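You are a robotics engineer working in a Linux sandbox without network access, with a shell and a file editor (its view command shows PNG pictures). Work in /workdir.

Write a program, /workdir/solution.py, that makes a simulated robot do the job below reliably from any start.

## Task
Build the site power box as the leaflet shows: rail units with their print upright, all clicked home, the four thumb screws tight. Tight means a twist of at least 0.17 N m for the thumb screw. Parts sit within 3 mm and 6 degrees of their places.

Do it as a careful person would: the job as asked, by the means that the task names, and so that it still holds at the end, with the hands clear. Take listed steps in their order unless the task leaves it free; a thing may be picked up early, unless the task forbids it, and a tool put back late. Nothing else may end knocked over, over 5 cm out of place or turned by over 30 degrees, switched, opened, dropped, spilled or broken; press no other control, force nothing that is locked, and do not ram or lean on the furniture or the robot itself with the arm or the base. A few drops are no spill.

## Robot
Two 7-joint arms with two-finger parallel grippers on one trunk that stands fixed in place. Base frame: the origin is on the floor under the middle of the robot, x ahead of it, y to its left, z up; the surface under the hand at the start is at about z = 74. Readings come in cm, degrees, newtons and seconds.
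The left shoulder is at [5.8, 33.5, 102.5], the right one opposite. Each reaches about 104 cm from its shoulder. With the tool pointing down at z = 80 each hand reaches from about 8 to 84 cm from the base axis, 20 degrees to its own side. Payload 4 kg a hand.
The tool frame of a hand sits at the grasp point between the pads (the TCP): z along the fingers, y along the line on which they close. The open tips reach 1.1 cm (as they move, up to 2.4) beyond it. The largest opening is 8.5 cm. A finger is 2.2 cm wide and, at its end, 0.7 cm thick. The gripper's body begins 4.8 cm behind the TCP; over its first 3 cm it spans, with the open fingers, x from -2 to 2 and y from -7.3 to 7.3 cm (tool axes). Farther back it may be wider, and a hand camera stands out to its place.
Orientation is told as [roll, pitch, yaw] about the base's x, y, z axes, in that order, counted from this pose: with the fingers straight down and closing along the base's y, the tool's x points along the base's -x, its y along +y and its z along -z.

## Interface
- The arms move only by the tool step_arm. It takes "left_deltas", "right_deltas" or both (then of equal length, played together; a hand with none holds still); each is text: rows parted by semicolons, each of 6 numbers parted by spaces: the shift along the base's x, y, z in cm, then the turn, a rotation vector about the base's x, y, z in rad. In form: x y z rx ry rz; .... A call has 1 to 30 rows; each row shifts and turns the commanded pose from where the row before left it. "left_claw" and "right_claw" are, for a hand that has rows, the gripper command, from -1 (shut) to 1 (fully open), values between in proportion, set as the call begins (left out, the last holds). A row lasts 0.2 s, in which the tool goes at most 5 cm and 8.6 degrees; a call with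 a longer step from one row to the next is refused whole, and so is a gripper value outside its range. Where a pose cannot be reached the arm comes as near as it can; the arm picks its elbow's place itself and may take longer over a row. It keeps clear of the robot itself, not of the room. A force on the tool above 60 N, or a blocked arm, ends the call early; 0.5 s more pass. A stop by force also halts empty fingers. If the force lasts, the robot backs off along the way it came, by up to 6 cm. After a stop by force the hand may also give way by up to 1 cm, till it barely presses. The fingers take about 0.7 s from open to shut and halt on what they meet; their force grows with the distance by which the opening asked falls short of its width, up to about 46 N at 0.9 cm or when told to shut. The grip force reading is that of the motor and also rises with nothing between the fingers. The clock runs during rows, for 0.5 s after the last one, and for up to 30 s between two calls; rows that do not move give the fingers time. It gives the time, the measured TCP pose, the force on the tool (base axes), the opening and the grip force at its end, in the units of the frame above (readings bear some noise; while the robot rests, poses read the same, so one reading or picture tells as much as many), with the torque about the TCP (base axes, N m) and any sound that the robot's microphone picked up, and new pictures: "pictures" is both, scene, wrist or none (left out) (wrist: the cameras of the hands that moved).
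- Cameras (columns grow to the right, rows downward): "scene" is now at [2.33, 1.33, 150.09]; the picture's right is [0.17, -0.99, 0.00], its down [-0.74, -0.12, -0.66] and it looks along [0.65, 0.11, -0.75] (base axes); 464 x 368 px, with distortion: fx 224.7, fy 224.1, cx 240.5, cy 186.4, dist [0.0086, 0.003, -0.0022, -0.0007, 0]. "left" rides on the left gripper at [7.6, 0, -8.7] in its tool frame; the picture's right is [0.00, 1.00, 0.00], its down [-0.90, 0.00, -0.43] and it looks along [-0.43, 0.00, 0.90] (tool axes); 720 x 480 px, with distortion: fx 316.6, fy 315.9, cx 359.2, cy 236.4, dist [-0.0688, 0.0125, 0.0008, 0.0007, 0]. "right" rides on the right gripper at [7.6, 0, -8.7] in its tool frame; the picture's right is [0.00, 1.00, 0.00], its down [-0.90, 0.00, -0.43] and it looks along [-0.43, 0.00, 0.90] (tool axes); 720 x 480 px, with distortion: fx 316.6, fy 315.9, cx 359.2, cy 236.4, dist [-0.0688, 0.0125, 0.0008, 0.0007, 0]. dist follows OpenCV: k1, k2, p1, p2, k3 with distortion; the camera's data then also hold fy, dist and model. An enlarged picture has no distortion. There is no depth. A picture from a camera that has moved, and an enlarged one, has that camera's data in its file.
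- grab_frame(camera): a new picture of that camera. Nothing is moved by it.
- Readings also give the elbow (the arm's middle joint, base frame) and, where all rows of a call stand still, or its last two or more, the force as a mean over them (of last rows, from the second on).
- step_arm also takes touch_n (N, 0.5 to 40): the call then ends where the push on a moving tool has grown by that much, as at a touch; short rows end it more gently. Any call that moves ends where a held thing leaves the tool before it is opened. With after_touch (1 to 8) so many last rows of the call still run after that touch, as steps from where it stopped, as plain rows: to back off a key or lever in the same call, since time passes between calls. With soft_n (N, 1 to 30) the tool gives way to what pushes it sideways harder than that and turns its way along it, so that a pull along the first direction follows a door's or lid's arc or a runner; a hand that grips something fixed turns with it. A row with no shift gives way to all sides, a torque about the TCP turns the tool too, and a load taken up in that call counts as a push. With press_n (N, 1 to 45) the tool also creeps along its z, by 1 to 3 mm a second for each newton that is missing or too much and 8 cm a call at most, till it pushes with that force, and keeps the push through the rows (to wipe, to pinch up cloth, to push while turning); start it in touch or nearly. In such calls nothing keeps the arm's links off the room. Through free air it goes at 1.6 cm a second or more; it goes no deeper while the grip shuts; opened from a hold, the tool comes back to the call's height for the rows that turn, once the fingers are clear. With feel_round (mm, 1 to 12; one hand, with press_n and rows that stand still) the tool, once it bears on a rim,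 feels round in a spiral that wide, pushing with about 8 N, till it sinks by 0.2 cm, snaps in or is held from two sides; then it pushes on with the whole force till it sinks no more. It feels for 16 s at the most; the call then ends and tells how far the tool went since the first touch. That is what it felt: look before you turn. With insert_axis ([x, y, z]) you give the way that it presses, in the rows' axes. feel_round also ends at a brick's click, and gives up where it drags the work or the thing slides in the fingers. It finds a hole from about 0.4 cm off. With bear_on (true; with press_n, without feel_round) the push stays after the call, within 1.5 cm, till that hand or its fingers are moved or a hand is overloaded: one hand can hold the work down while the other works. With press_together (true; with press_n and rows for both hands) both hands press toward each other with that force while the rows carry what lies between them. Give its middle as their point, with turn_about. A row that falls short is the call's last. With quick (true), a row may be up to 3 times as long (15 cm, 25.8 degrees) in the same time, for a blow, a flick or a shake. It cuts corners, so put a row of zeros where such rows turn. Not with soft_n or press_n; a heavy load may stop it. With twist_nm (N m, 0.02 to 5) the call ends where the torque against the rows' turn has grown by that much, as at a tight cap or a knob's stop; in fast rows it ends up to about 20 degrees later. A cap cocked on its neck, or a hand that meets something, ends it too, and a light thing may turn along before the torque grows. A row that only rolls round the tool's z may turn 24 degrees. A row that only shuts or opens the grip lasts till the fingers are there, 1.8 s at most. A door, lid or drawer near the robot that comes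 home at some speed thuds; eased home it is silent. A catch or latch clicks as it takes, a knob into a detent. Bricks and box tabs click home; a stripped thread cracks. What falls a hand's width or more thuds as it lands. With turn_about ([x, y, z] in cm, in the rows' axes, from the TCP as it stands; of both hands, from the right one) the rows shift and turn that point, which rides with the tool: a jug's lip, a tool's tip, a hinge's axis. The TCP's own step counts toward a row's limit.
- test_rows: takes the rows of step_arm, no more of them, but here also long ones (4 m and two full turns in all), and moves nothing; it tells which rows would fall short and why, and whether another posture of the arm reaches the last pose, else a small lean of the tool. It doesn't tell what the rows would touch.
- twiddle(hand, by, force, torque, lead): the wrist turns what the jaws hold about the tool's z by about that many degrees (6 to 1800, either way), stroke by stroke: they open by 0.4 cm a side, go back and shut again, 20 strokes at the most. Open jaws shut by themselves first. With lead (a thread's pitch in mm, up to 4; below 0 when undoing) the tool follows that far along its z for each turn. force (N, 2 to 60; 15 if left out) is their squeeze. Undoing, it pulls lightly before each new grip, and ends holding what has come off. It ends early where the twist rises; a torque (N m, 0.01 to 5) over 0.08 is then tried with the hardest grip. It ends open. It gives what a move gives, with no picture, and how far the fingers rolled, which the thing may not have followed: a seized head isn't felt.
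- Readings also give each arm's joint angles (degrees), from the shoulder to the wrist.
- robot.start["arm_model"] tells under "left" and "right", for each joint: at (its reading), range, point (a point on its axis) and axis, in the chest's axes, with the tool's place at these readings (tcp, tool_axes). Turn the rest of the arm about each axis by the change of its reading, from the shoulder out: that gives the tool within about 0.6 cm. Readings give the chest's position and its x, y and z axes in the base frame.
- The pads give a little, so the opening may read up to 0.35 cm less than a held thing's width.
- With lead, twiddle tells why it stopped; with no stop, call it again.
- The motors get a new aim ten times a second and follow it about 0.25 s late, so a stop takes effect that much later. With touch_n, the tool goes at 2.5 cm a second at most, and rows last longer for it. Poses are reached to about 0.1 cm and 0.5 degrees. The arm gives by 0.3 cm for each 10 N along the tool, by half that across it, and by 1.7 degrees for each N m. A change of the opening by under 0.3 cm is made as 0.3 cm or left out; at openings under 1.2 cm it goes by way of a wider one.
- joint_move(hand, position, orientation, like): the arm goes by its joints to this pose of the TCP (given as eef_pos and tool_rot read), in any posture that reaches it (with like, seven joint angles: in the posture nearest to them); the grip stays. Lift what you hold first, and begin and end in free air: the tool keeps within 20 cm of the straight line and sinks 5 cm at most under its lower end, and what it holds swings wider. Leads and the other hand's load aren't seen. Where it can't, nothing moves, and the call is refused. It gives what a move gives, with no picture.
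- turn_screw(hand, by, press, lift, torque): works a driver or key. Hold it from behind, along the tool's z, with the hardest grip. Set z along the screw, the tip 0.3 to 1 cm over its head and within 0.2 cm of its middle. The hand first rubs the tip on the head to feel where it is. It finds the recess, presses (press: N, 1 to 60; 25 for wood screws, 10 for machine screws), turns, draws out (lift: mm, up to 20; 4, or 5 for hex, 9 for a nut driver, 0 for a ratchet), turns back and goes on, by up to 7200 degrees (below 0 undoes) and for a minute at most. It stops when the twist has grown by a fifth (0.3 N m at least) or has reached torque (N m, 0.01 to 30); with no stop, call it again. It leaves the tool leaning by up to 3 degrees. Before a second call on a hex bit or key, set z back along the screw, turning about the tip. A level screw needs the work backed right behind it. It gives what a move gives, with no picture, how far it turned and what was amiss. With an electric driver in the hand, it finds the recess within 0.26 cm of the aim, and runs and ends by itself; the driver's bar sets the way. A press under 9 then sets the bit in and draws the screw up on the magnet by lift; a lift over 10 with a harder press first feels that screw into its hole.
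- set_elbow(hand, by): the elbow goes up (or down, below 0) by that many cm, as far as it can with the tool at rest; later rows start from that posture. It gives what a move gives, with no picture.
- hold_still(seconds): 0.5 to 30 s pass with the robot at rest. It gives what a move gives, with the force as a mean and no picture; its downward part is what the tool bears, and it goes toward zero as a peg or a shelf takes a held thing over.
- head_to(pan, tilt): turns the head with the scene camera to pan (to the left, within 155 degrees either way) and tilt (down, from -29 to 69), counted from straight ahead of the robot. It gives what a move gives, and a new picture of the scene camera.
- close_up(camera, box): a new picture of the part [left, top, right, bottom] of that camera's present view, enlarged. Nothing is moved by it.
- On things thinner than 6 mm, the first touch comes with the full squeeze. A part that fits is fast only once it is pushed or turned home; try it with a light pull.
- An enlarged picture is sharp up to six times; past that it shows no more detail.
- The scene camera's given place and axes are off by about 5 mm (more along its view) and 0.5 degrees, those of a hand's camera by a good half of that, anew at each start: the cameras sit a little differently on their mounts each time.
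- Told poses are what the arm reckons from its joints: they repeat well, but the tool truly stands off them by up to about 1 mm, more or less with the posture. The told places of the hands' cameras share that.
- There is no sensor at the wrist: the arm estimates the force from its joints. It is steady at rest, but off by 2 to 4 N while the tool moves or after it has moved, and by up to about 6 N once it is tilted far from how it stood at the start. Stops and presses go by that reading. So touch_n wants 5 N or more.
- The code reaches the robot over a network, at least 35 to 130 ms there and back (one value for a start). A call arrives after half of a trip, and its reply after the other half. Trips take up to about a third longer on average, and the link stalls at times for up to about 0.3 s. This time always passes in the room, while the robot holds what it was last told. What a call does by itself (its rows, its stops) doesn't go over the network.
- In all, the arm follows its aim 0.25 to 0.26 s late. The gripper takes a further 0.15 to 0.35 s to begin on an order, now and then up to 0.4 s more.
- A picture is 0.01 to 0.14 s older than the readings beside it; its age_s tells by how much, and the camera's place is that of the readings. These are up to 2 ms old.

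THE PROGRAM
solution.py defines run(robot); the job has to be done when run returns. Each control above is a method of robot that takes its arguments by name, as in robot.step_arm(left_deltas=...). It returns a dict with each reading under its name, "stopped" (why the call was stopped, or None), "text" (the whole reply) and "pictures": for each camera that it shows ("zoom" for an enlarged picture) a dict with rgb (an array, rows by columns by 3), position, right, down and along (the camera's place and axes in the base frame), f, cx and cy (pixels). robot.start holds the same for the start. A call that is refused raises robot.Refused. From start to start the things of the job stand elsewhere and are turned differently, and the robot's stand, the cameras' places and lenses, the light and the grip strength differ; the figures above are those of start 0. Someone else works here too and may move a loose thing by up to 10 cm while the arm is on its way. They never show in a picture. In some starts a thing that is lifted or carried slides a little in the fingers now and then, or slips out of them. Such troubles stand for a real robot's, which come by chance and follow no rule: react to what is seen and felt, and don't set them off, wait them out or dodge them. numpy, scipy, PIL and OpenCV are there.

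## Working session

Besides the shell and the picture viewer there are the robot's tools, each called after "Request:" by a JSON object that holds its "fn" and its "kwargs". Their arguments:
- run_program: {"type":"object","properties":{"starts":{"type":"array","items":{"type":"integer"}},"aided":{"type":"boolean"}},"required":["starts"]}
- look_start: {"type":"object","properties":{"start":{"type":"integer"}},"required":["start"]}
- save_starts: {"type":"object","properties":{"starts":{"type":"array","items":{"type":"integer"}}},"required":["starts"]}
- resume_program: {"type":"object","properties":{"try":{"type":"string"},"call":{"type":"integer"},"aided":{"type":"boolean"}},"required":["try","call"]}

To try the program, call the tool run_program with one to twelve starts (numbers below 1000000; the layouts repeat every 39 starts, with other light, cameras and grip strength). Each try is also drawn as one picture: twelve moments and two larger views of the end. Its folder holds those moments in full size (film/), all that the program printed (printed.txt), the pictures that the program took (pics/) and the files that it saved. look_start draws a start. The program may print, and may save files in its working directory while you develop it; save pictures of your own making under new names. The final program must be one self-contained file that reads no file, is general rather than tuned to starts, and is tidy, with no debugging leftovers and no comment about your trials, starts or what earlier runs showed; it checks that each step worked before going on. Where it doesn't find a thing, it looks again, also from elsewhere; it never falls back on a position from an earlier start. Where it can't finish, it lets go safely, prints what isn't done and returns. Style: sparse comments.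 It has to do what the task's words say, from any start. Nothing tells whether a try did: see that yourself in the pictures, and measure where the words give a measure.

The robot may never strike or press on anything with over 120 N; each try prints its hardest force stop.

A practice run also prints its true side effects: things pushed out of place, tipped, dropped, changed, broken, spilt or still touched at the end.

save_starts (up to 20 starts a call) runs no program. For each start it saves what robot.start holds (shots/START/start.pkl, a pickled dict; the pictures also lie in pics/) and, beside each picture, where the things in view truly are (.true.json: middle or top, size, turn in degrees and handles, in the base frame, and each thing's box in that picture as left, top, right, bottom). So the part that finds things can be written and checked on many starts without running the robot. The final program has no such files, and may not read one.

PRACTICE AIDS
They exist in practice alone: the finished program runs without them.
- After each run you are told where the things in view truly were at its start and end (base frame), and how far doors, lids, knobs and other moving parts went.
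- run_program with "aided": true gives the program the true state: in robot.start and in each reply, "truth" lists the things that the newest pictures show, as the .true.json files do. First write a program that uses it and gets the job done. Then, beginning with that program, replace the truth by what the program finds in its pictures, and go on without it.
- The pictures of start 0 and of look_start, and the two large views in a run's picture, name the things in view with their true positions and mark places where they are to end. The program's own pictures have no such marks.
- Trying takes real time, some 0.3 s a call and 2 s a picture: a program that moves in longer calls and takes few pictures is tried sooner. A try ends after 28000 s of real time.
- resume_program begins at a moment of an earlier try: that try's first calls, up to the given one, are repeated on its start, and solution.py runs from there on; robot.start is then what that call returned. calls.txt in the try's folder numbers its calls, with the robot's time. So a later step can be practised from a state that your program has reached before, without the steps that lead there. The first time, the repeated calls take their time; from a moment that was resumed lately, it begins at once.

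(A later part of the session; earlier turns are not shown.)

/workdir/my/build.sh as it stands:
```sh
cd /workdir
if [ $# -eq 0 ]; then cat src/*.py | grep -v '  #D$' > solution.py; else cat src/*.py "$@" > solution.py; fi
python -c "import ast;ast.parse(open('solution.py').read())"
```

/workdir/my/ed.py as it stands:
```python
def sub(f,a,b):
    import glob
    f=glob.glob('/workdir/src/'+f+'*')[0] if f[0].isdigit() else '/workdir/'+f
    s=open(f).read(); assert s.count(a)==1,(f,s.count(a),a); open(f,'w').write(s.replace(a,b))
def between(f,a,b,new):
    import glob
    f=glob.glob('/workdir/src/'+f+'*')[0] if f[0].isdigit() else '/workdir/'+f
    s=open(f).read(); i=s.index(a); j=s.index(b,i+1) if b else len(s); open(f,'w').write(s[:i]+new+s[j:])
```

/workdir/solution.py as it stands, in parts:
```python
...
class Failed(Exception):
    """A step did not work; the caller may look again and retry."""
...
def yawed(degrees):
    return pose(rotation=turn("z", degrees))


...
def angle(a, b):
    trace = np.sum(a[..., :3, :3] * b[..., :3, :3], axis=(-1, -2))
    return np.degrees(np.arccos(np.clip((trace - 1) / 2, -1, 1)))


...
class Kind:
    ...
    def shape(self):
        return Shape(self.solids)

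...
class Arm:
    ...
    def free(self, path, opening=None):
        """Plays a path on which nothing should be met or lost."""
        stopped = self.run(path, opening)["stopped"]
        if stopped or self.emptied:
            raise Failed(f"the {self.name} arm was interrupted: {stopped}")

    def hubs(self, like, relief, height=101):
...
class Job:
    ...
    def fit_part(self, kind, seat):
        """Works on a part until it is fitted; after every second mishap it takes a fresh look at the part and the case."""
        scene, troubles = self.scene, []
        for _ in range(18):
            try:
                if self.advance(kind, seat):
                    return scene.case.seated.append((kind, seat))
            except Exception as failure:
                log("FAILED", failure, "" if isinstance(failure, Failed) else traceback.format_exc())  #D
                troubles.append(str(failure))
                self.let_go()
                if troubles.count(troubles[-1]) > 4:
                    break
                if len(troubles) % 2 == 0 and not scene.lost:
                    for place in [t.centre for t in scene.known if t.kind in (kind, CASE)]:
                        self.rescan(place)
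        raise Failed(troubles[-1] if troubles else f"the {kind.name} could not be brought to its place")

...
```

View /tmp/m.png

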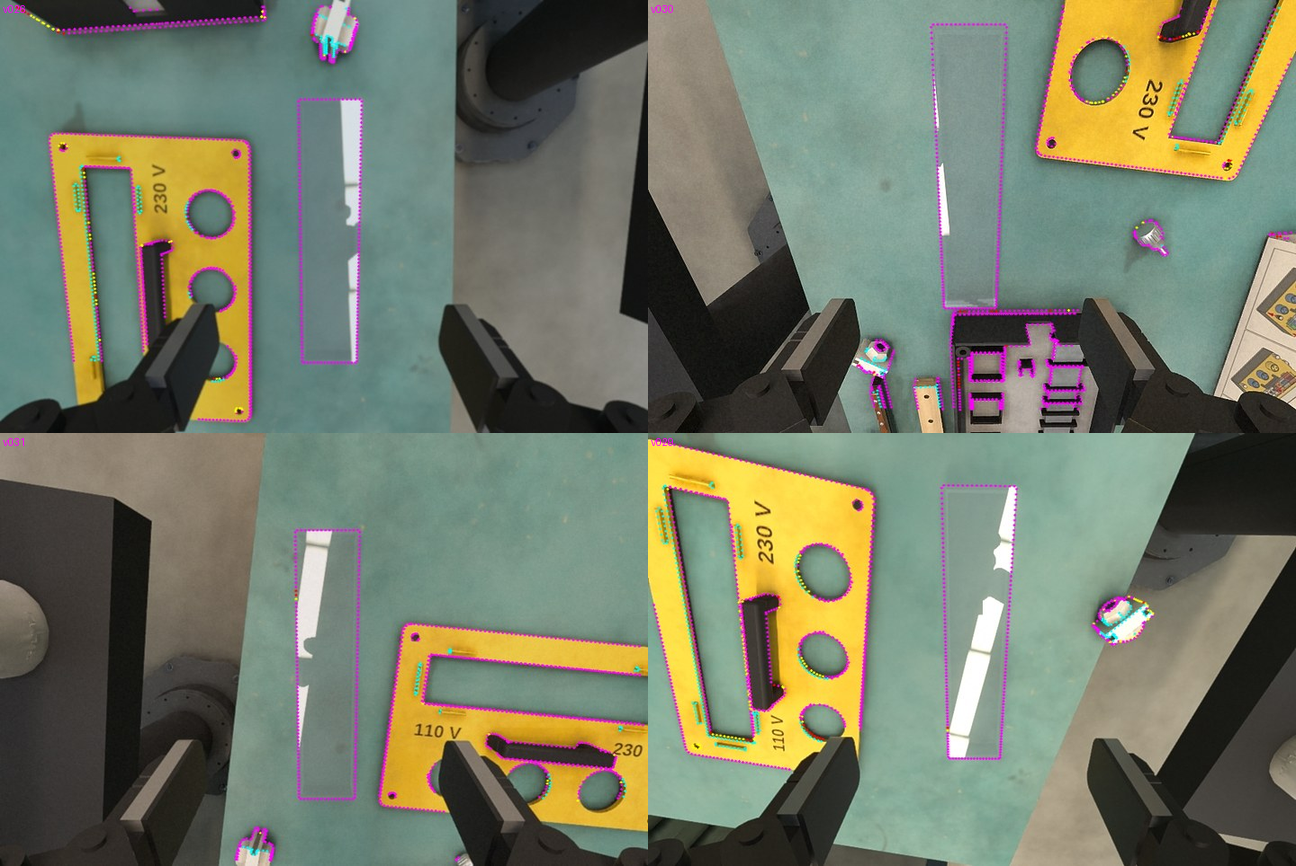

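```bash
cd /workdir && bash my/build.sh && wc -l solution.py && python /tmp/chk.py; grep -n "log(\|#D\|pickle\|open(\|truth\|imwrite\|merit =.*thing\.\|thing\.merit\|traceback" solution.py | head; awk 'length>150{print FILENAME": "FNR": "length}' solution.py; grep -n "#" solution.py | grep -v "# ------" ; sed -n 1,40p solution.py; python -c "import solution" && cp solution.py my/solution_clean_051.py && cp -r src my/src_051
```

```text
2436 solution.py
unused ['_']
undefined []
154
596:        hue = np.log(pixels[:, 1:] / pixels[:, :1])
966:                gains[m] = np.log((own + 0.1) / (usual + 0.1))
1040:    light = np.log(cv2.remap(np.asarray(shot["rgb"]), np.float32(pixels.reshape(len(xs), len(ys), 2)), None, cv2.INTER_LINEAR) + 5.0)
solution.py: 485: 151
solution.py: 974: 151
solution.py: 1019: 154
115:# Each material in deep shade, in dim light and in full light, when the table has the colour TABLE_TINT.
506:# The leaflet's order, with each part's place in the case.
1543:        # A neighbour that is pushed aside pops loose and snaps back, which must not pass for the held part's click.
2309:            # The window's ends do not show in the hand, so it is also tried further along.
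"""Builds the site power box. Lengths are in cm, angles in degrees, poses are 4x4 matrices."""
import copy
import itertools
from collections import Counter
from contextlib import contextmanager, suppress
from functools import cached_property, lru_cache
from typing import NamedTuple

import cv2
import numpy as np
from scipy.ndimage import gaussian_filter1d
from scipy.spatial import ConvexHull
from scipy.spatial.transform import Rotation

X, Y, Z = np.eye(3)
DOWN = np.diag([-1.0, 1.0, -1.0])
TABLE_Z = 74.0
TABLE_HALF = np.array([35.0, 65.0])
HANDS = ("left", "right")
WIDEST = 8.52


class Failed(Exception):
    """A step did not work; the caller may look again and retry."""


# ---------------------------------------------------------------- poses

def turn(axis, degrees):
    a = np.radians(np.asarray(degrees, float))
    i, j = {"x": (1, 2), "y": (2, 0), "z": (0, 1)}[axis]
    m = np.zeros(a.shape + (3, 3))
    m[..., 3 - i - j, 3 - i - j] = 1
    m[..., i, i] = m[..., j, j] = np.cos(a)
    m[..., j, i] = np.sin(a)
    m[..., i, j] = -np.sin(a)
    return m


def pose(position=(0, 0, 0), rotation=np.eye(3)):
```

```bash
cd /workdir; cat my/skim.sh; df -h /workdir | tail -1
```

```text
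cd /workdir
for d in runs/$1_start*; do echo "--- $d $(tail -3 $d/printed.txt | head -1 | cut -c1-60)"; grep -E "^FAILED|^NOTE (lost|hunt|search|back|DRAG)" $d/log.txt | sed -E 's/the (left|right) arm was interrupted: stopped in row [0-9]+ \([a-z ]+\): the held thing left.*/DROP/; s/^NOTE //; s/^FAILED /!/' | cut -c1-75 | tr '\n' '|'; echo; grep -E "proud|gauge" $d/log.txt | awk '{printf "%s%s ", substr($1,1,1),$2}' | sed 's/0\././g'; echo; done
/dev/vda        252G   17G   65G  21% /
```

Request:
{"fn": "run_program", "kwargs": {"starts": [480,481,482,483,484,485,486,487]}}

```text
start 480: the program ran to its end; ended at 1700 s after 852 calls; force stops 0; side effects: none; picture: runs/051_start480/film.png
truly, at the start (base frame, cm): power box case middle [64.9, -8.4, 76.7], turned -90.0 degrees; copper busbar middle [46.7, -7.1, 75.4], turned -90.0 degrees; cable gland middle [68.4, 15.9, 75.7], turned 160.0 degrees; power box cover middle [78.4, 31.7, 76.2], turned -4.0 degrees; main switch middle [49.8, -44.5, 75.8], turned -102.0 degrees; earth leakage trip middle [47.7, -33.9, 75.8], turned 170.0 degrees; surge arrester middle [83.3, -33.6, 77.0], turned -60.0 degrees; supply lamp middle [83.9, -47.8, 74.9], turned -103.0 degrees; circuit breaker middle [49.3, -58.0, 74.9], turned -114.0 degrees; circuit breaker middle [79.9, -15.2, 74.9], turned -161.0 degrees; circuit breaker middle [58.9, -35.0, 77.4], turned 151.0 degrees; neutral block middle [69.4, -37.1, 74.9], turned 78.0 degrees; earth block middle [62.0, -46.8, 77.0], turned -93.0 degrees; yellow site outlet middle [50.8, -24.3, 77.9], turned -88.0 degrees; blue site outlet middle [60.1, -55.8, 76.6], turned -72.0 degrees; blue site outlet middle [69.7, -56.2, 76.6], turned -30.0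 degrees
truly, at the end (base frame, cm): power box case middle [65.0, -8.5, 76.7], turned -90.0 degrees; copper busbar middle [64.3, -8.5, 76.0], turned 90.0 degrees; cable gland middle [65.1, 5.8, 77.7], turned -90.0 degrees; power box cover middle [65.1, -8.5, 81.0], turned -90.0 degrees; main switch middle [69.3, 1.2, 78.0], turned -90.0 degrees; earth leakage trip middle [69.3, -2.8, 78.0], turned -90.0 degrees; surge arrester middle [69.3, -5.9, 77.6], turned -90.0 degrees; supply lamp middle [69.2, -8.1, 77.6], turned -91.0 degrees; circuit breaker middle [69.2, -12.5, 78.0], turned -90.0 degrees; circuit breaker middle [69.2, -14.7, 78.0], turned -90.0 degrees; circuit breaker middle [69.2, -10.3, 78.0], turned -90.0 degrees; neutral block middle [69.2, -16.9, 77.6], turned -90.0 degrees; earth block middle [69.2, -19.1, 77.6], turned -90.0 degrees; yellow site outlet middle [59.7, -0.9, 78.5], turned -90.0 degrees; blue site outlet middle [59.6, -8.5, 78.5], turned -90.0 degrees; blue site outlet middle [59.6, -16.1, 78.5], turned -90.0 degrees
The power box is built.

start 481: the program ran to its end; ended at 1724 s after 818 calls; force stops 0; side effects: none; picture: runs/051_start481/film.png
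truly, at the start (base frame, cm): power box case middle [60.0, 10.0, 76.7], turned -90.0 degrees; copper busbar middle [42.4, 15.8, 75.4], turned -96.0 degrees; cable gland middle [50.4, 38.2, 75.7], turned -155.0 degrees; power box cover middle [72.1, 44.4, 76.2], turned -172.0 degrees; main switch middle [65.0, -9.5, 75.8], turned 76.0 degrees; earth leakage trip middle [75.6, -14.0, 75.8], turned -8.0 degrees; surge arrester middle [56.9, -39.8, 74.9], turned -109.0 degrees; supply lamp middle [41.8, -40.4, 74.9], turned -127.0 degrees; circuit breaker middle [54.5, -12.6, 74.9], turned 24.0 degrees; circuit breaker middle [80.7, -35.9, 74.9], turned -56.0 degrees; circuit breaker middle [55.5, -20.4, 77.4], turned -90.0 degrees; neutral block middle [53.1, -28.8, 77.0], turned -120.0 degrees; earth block middle [64.8, -29.6, 74.9], turned -66.0 degrees; yellow site outlet middle [41.7, -10.0, 76.6], turned -38.0 degrees; blue site outlet middle [42.5, -19.6, 77.9], turned -91.0 degrees; blue site outlet middle [42.5, -27.8, 76.6], turned -14.0 degrees
truly, at the end (base frame, cm): power box case middle [60.2, 10.2, 76.7], turned -90.0 degrees; copper busbar middle [59.6, 10.2, 76.0], turned 90.0 degrees; cable gland middle [60.2, 24.5, 77.7], turned 90.0 degrees; power box cover middle [60.3, 10.2, 81.0], turned -90.0 degrees; main switch middle [64.4, 19.9, 78.0], turned -90.0 degrees; earth leakage trip middle [64.4, 15.9, 78.0], turned -90.0 degrees; surge arrester middle [64.4, 12.8, 77.6], turned -90.0 degrees; supply lamp middle [64.4, 10.6, 77.6], turned -90.0 degrees; circuit breaker middle [64.4, 6.2, 78.0], turned -90.0 degrees; circuit breaker middle [64.4, 4.0, 78.0], turned -90.0 degrees; circuit breaker middle [64.4, 8.4, 78.0], turned -90.0 degrees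; neutral block middle [64.4, 1.8, 77.6], turned -90.0 degrees; earth block middle [64.4, -0.4, 77.6], turned -90.0 degrees; yellow site outlet middle [54.8, 17.8, 78.5], turned -90.0 degrees; blue site outlet middle [54.8, 10.2, 78.5], turned -90.0 degrees; blue site outlet middle [54.8, 2.6, 78.5], turned -90.0 degrees
The power box is built.

start 482: the program ran to its end; ended at 1674 s after 841 calls; force stops 0; side effects: none; picture: runs/051_start482/film.png
truly, at the start (base frame, cm): power box case middle [49.7, 11.8, 76.7], turned 90.0 degrees; copper busbar middle [30.7, 3.2, 75.4], turned -82.0 degrees; cable gland middle [29.9, 16.3, 75.7], turned 45.0 degrees; power box cover middle [51.7, 47.3, 76.2], turned -95.0 degrees; main switch middle [55.8, -18.4, 75.8], turned 170.0 degrees; earth leakage trip middle [58.7, -35.1, 75.8], turned -82.0 degrees; surge arrester middle [71.7, -18.1, 74.9], turned 45.0 degrees; supply lamp middle [42.9, -41.0, 74.9], turned 41.0 degrees; circuit breaker middle [54.4, -7.9, 77.4], turned -80.0 degrees; circuit breaker middle [55.2, -28.8, 77.4], turned -71.0 degrees; circuit breaker middle [44.9, -31.4, 74.9], turned -89.0 degrees; neutral block middle [28.4, -32.2, 74.9], turned -87.0 degrees; earth block middle [66.2, -43.3, 74.9], turned -104.0 degrees; yellow site outlet middle [40.1, -9.0, 76.6], turned 128.0 degrees; blue site outlet middle [36.2, -26.2, 76.6], turned -26.0 degrees; blue site outlet middle [30.0, -41.6, 76.6], turned 103.0 degrees
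truly, at the end (base frame, cm): power box case middle [50.0, 11.8, 76.7], turned 90.0 degrees; copper busbar middle [50.7, 11.8, 76.0], turned -90.0 degrees; cable gland middle [50.0, -2.6, 77.7], turned -90.0 degrees; power box cover middle [50.1, 11.8, 81.0], turned 90.0 degrees; main switch middle [45.8, 2.1, 78.0], turned 90.0 degrees; earth leakage trip middle [45.8, 6.1, 78.0], turned 90.0 degrees; surge arrester middle [45.8, 9.2, 77.6], turned 90.0 degrees; supply lamp middle [45.8, 11.4, 77.6], turned 90.0 degrees; circuit breaker middle [45.8, 13.6, 78.0], turned 90.0 degrees; circuit breaker middle [45.8, 15.8, 78.0], turned 90.0 degrees; circuit breaker middle [45.8, 18.0, 78.0], turned 90.0 degrees; neutral block middle [45.9, 20.2, 77.6], turned 90.0 degrees; earth block middle [45.9, 22.4, 77.6], turned 90.0 degrees; yellow site outlet middle [55.4, 4.2, 78.5], turned 90.0 degrees; blue site outlet middle [55.5, 19.4, 78.5], turned 90.0 degrees; blue site outlet middle [55.4, 11.8, 78.5], turned 90.0 degrees
The power box is built.

start 483: the program ran to its end; ended at 1744 s after 851 calls; force stops 0; side effects: none; picture: runs/051_start483/film.png
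truly, at the start (base frame, cm): power box case middle [55.0, 10.0, 76.7], turned -90.0 degrees; copper busbar middle [33.8, 7.4, 75.4], turned 74.0 degrees; cable gland middle [39.2, 24.5, 75.7], turned 10.0 degrees; power box cover middle [64.7, 45.7, 76.2], turned -161.0 degrees; main switch middle [69.8, -19.9, 75.8], turned -124.0 degrees; earth leakage trip middle [66.9, -40.9, 75.8], turned -5.0 degrees; surge arrester middle [51.4, -22.9, 74.9], turned -141.0 degrees; supply lamp middle [65.9, -28.9, 77.0], turned -66.0 degrees; circuit breaker middle [69.8, 11.8, 74.9], turned 1.0 degrees; circuit breaker middle [57.6, -37.5, 74.9], turned -85.0 degrees; circuit breaker middle [46.3, -41.3, 74.9], turned -23.0 degrees; neutral block middle [36.2, -39.0, 74.9], turned 82.0 degrees; earth block middle [36.6, -18.3, 74.9], turned 90.0 degrees; yellow site outlet middle [39.8, -10.6, 77.9], turned -81.0 degrees; blue site outlet middle [51.1, -10.6, 76.6], turned 97.0 degrees; blue site outlet middle [34.7, -27.6, 76.6], turned -104.0 degrees
truly, at the end (base frame, cm): power box case middle [55.3, 10.1, 76.7], turned -90.0 degrees; copper busbar middle [54.6, 10.1, 76.0], turned -90.0 degrees; cable gland middle [55.3, 24.4, 77.7], turned -90.0 degrees; power box cover middle [55.3, 10.1, 81.0], turned -90.0 degrees; main switch middle [59.5, 19.8, 78.0], turned -90.0 degrees; earth leakage trip middle [59.5, 15.8, 78.0], turned -90.0 degrees; surge arrester middle [59.5, 12.7, 77.6], turned -90.0 degrees; supply lamp middle [59.5, 10.5, 77.6], turned -90.0 degrees; circuit breaker middle [59.5, 3.9, 78.0], turned -90.0 degrees; circuit breaker middle [59.5, 8.3, 78.0], turned -90.0 degrees; circuit breaker middle [59.5, 6.1, 78.0], turned -90.0 degrees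; neutral block middle [59.5, 1.7, 77.6], turned -90.0 degrees; earth block middle [59.5, -0.5, 77.6], turned -90.0 degrees; yellow site outlet middle [49.9, 17.7, 78.5], turned -90.0 degrees; blue site outlet middle [49.9, 10.1, 78.5], turned -90.0 degrees; blue site outlet middle [49.9, 2.5, 78.5], turned -90.0 degrees
The power box is built.

start 484: the program ran to its end; ended at 1620 s after 804 calls; force stops 0; side effects: none; picture: runs/051_start484/film.png
truly, at the start (base frame, cm): power box case middle [59.0, 23.1, 76.7], turned 68.0 degrees; copper busbar middle [35.3, 11.2, 75.4], turned -83.0 degrees; cable gland middle [34.2, 26.4, 75.7], turned -126.0 degrees; power box cover middle [61.8, 57.8, 76.2], turned 35.0 degrees; main switch middle [63.9, -19.3, 75.8], turned -165.0 degrees; earth leakage trip middle [57.1, 1.2, 75.8], turned 92.0 degrees; surge arrester middle [52.3, -24.0, 74.9], turned 172.0 degrees; supply lamp middle [43.2, -21.0, 74.9], turned 174.0 degrees; circuit breaker middle [48.9, -5.5, 74.9], turned -96.0 degrees; circuit breaker middle [50.5, -10.2, 77.4], turned -90.0 degrees; circuit breaker middle [52.2, -37.1, 74.9], turned 6.0 degrees; neutral block middle [34.1, -10.4, 74.9], turned -56.0 degrees; earth block middle [68.2, -6.2, 74.9], turned -106.0 degrees; yellow site outlet middle [39.3, -1.8, 76.6], turned -173.0 degrees; blue site outlet middle [77.1, -22.7, 76.6], turned -152.0 degrees; blue site outlet middle [35.7, -27.8, 76.6], turned 53.0 degrees
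truly, at the end (base frame, cm): power box case middle [59.1, 23.1, 76.7], turned 68.0 degrees; copper busbar middle [59.7, 22.8, 76.0], turned -112.0 degrees; cable gland middle [53.8, 9.9, 77.7], turned -112.0 degrees; power box cover middle [59.1, 23.1, 81.0], turned 68.0 degrees; main switch middle [51.5, 15.7, 78.0], turned 68.0 degrees; earth leakage trip middle [53.0, 19.4, 78.0], turned 68.0 degrees; surge arrester middle [54.2, 22.3, 77.6], turned 68.0 degrees; supply lamp middle [55.0, 24.3, 77.6], turned 68.0 degrees; circuit breaker middle [56.7, 28.4, 78.0], turned 68.0 degrees; circuit breaker middle [55.9, 26.4, 78.0], turned 68.0 degrees; circuit breaker middle [57.5, 30.4, 78.0], turned 68.0 degrees; neutral block middle [58.4, 32.5, 77.6], turned 68.0 degrees; earth block middle [59.2, 34.5, 77.6], turned 68.0 degrees; yellow site outlet middle [61.2, 14.0, 78.5], turned 68.0 degrees; blue site outlet middle [64.1, 21.1, 78.5], turned 68.0 degrees; blue site outlet middle [66.9, 28.1, 78.5], turned 68.0 degrees
The power box is built.

start 485: the program ran to its end; ended at 1754 s after 818 calls; force stops 0; side effects: none; picture: runs/051_start485/film.png
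truly, at the start (base frame, cm): power box case middle [65.0, 0.0, 76.7], turned -90.0 degrees; copper busbar middle [44.5, 1.5, 75.4], turned -100.0 degrees; cable gland middle [62.6, 19.0, 75.7], turned 83.0 degrees; power box cover middle [82.1, 35.7, 76.2], turned -9.0 degrees; main switch middle [71.7, -22.3, 77.4], turned -94.0 degrees; earth leakage trip middle [72.0, -28.0, 77.4], turned -90.0 degrees; surge arrester middle [66.7, -36.0, 74.9], turned -7.0 degrees; supply lamp middle [81.8, -27.5, 74.9], turned -11.0 degrees; circuit breaker middle [45.8, -51.4, 74.9], turned -65.0 degrees; circuit breaker middle [46.0, -28.0, 74.9], turned 37.0 degrees; circuit breaker middle [77.9, -42.7, 74.9], turned -134.0 degrees; neutral block middle [64.0, -51.5, 74.9], turned 18.0 degrees; earth block middle [60.8, -20.7, 74.9], turned -59.0 degrees; yellow site outlet middle [49.1, -15.0, 76.6], turned -60.0 degrees; blue site outlet middle [54.9, -46.7, 76.6], turned -96.0 degrees; blue site outlet middle [45.6, -40.0, 76.6], turned -176.0 degrees
truly, at the end (base frame, cm): power box case middle [65.1, 0.2, 76.7], turned -90.0 degrees; copper busbar middle [64.4, 0.2, 76.0], turned 90.0 degrees; cable gland middle [65.1, 14.5, 77.7], turned 90.0 degrees; power box cover middle [65.1, 0.2, 81.0], turned -90.0 degrees; main switch middle [69.2, 9.9, 78.0], turned -90.0 degrees; earth leakage trip middle [69.3, 5.9, 78.0], turned -90.0 degrees; surge arrester middle [69.3, 2.8, 77.6], turned -90.0 degrees; supply lamp middle [69.3, 0.6, 77.6], turned -90.0 degrees; circuit breaker middle [69.3, -3.8, 78.0], turned -90.0 degrees; circuit breaker middle [69.3, -6.0, 78.0], turned -90.0 degrees; circuit breaker middle [69.3, -1.6, 78.0], turned -90.0 degrees; neutral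 block middle [69.3, -8.2, 77.6], turned -89.0 degrees; earth block middle [69.4, -10.4, 77.6], turned -90.0 degrees; yellow site outlet middle [59.7, 7.8, 78.5], turned -90.0 degrees; blue site outlet middle [59.7, 0.2, 78.5], turned -89.0 degrees; blue site outlet middle [59.7, -7.4, 78.5], turned -90.0 degrees
The power box is built.

start 486: the program ran to its end; ended at 1780 s after 869 calls; force stops 0; side effects: none; picture: runs/051_start486/film.png
truly, at the start (base frame, cm): power box case middle [60.0, 5.0, 76.7], turned -90.0 degrees; copper busbar middle [41.2, -3.1, 75.4], turned 111.0 degrees; cable gland middle [36.6, 20.9, 75.7], turned 124.0 degrees; power box cover middle [73.7, 44.8, 76.2], turned 109.0 degrees; main switch middle [75.0, 0.4, 75.8], turned 18.0 degrees; earth leakage trip middle [66.8, -27.2, 75.8], turned 164.0 degrees; surge arrester middle [54.3, -20.7, 74.9], turned 85.0 degrees; supply lamp middle [64.6, -43.0, 74.9], turned -104.0 degrees; circuit breaker middle [54.8, -12.9, 77.4], turned -102.0 degrees; circuit breaker middle [72.0, -39.1, 74.9], turned -79.0 degrees; circuit breaker middle [51.8, -26.7, 74.9], turned 119.0 degrees; neutral block middle [80.3, -25.5, 74.9], turned 133.0 degrees; earth block middle [52.2, -39.3, 74.9], turned -109.0 degrees; yellow site outlet middle [65.8, -15.9, 76.6], turned -128.0 degrees; blue site outlet middle [38.1, -23.4, 76.6], turned 0.0 degrees; blue site outlet middle [38.8, -36.1, 76.6], turned -138.0 degrees
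truly, at the end (base frame, cm): power box case middle [59.9, 5.1, 76.7], turned -90.0 degrees; copper busbar middle [59.2, 5.1, 76.0], turned -90.0 degrees; cable gland middle [60.0, 19.3, 77.7], turned 89.0 degrees; power box cover middle [59.9, 5.1, 81.0], turned -90.0 degrees; main switch middle [64.1, 14.8, 78.0], turned -90.0 degrees; earth leakage trip middle [64.1, 10.8, 78.0], turned -90.0 degrees; surge arrester middle [64.1, 7.7, 77.6], turned -90.0 degrees; supply lamp middle [64.1, 5.5, 77.6], turned -90.0 degrees; circuit breaker middle [64.1, 3.3, 78.0], turned -90.0 degrees; circuit breaker middle [64.1, -1.1, 78.0], turned -90.0 degrees; circuit breaker middle [64.1, 1.1, 78.0], turned -90.0 degrees; neutral block middle [64.1, -3.3, 77.6], turned -90.0 degrees; earth block middle [64.0, -5.5, 77.6], turned -90.0 degrees; yellow site outlet middle [54.5, 12.7, 78.5], turned -90.0 degrees; blue site outlet middle [54.5, -2.5, 78.5], turned -90.0 degrees; blue site outlet middle [54.5, 5.1, 78.5], turned -90.0 degrees
The power box is built.

start 487: the program ran to its end; ended at 1503 s after 763 calls; force stops 0; side effects: none; picture: runs/051_start487/film.png
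truly, at the start (base frame, cm): power box case middle [53.0, 6.0, 76.7], turned -95.0 degrees; copper busbar middle [39.9, 6.9, 75.4], turned -85.0 degrees; cable gland middle [37.1, 21.1, 75.7], turned -2.0 degrees; power box cover middle [60.1, 39.5, 76.2], turned -7.0 degrees; main switch middle [33.3, -9.7, 75.8], turned 137.0 degrees; earth leakage trip middle [56.7, -46.7, 75.8], turned -62.0 degrees; surge arrester middle [31.9, -43.3, 74.9], turned -130.0 degrees; supply lamp middle [43.2, -25.9, 74.9], turned -17.0 degrees; circuit breaker middle [49.0, -13.5, 77.4], turned -105.0 degrees; circuit breaker middle [51.3, -19.7, 74.9], turned 144.0 degrees; circuit breaker middle [42.7, -43.2, 74.9], turned -28.0 degrees; neutral block middle [69.8, -32.2, 74.9], turned -159.0 degrees; earth block middle [57.8, -33.9, 74.9], turned -76.0 degrees; yellow site outlet middle [61.0, -20.4, 76.6], turned 13.0 degrees; blue site outlet middle [33.3, -22.9, 76.6], turned -178.0 degrees; blue site outlet middle [41.7, -34.5, 76.7], turned -73.0 degrees
truly, at the end (base frame, cm): power box case middle [53.0, 6.1, 76.7], turned -95.0 degrees; copper busbar middle [52.3, 6.2, 76.0], turned 85.0 degrees; cable gland middle [54.3, 20.3, 77.7], turned -96.0 degrees; power box cover middle [53.0, 6.1, 81.0], turned -96.0 degrees; main switch middle [58.1, 15.3, 78.0], turned -96.0 degrees; earth leakage trip middle [57.7, 11.4, 78.0], turned -96.0 degrees; surge arrester middle [57.4, 8.3, 77.6], turned -95.0 degrees; supply lamp middle [57.2, 6.1, 77.6], turned -95.0 degrees; circuit breaker middle [57.0, 3.9, 78.0], turned -95.0 degrees; circuit breaker middle [56.8, 1.7, 78.0], turned -95.0 degrees; circuit breaker middle [56.6, -0.5, 78.0], turned -95.0 degrees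; neutral block middle [56.4, -2.7, 77.6], turned -96.0 degrees; earth block middle [56.2, -4.9, 77.6], turned -95.0 degrees; yellow site outlet middle [48.4, 14.2, 78.5], turned -95.0 degrees; blue site outlet middle [47.6, 6.6, 78.5], turned -95.0 degrees; blue site outlet middle [46.9, -1.0, 78.5], turned -95.0 degrees
The power box is built.
```

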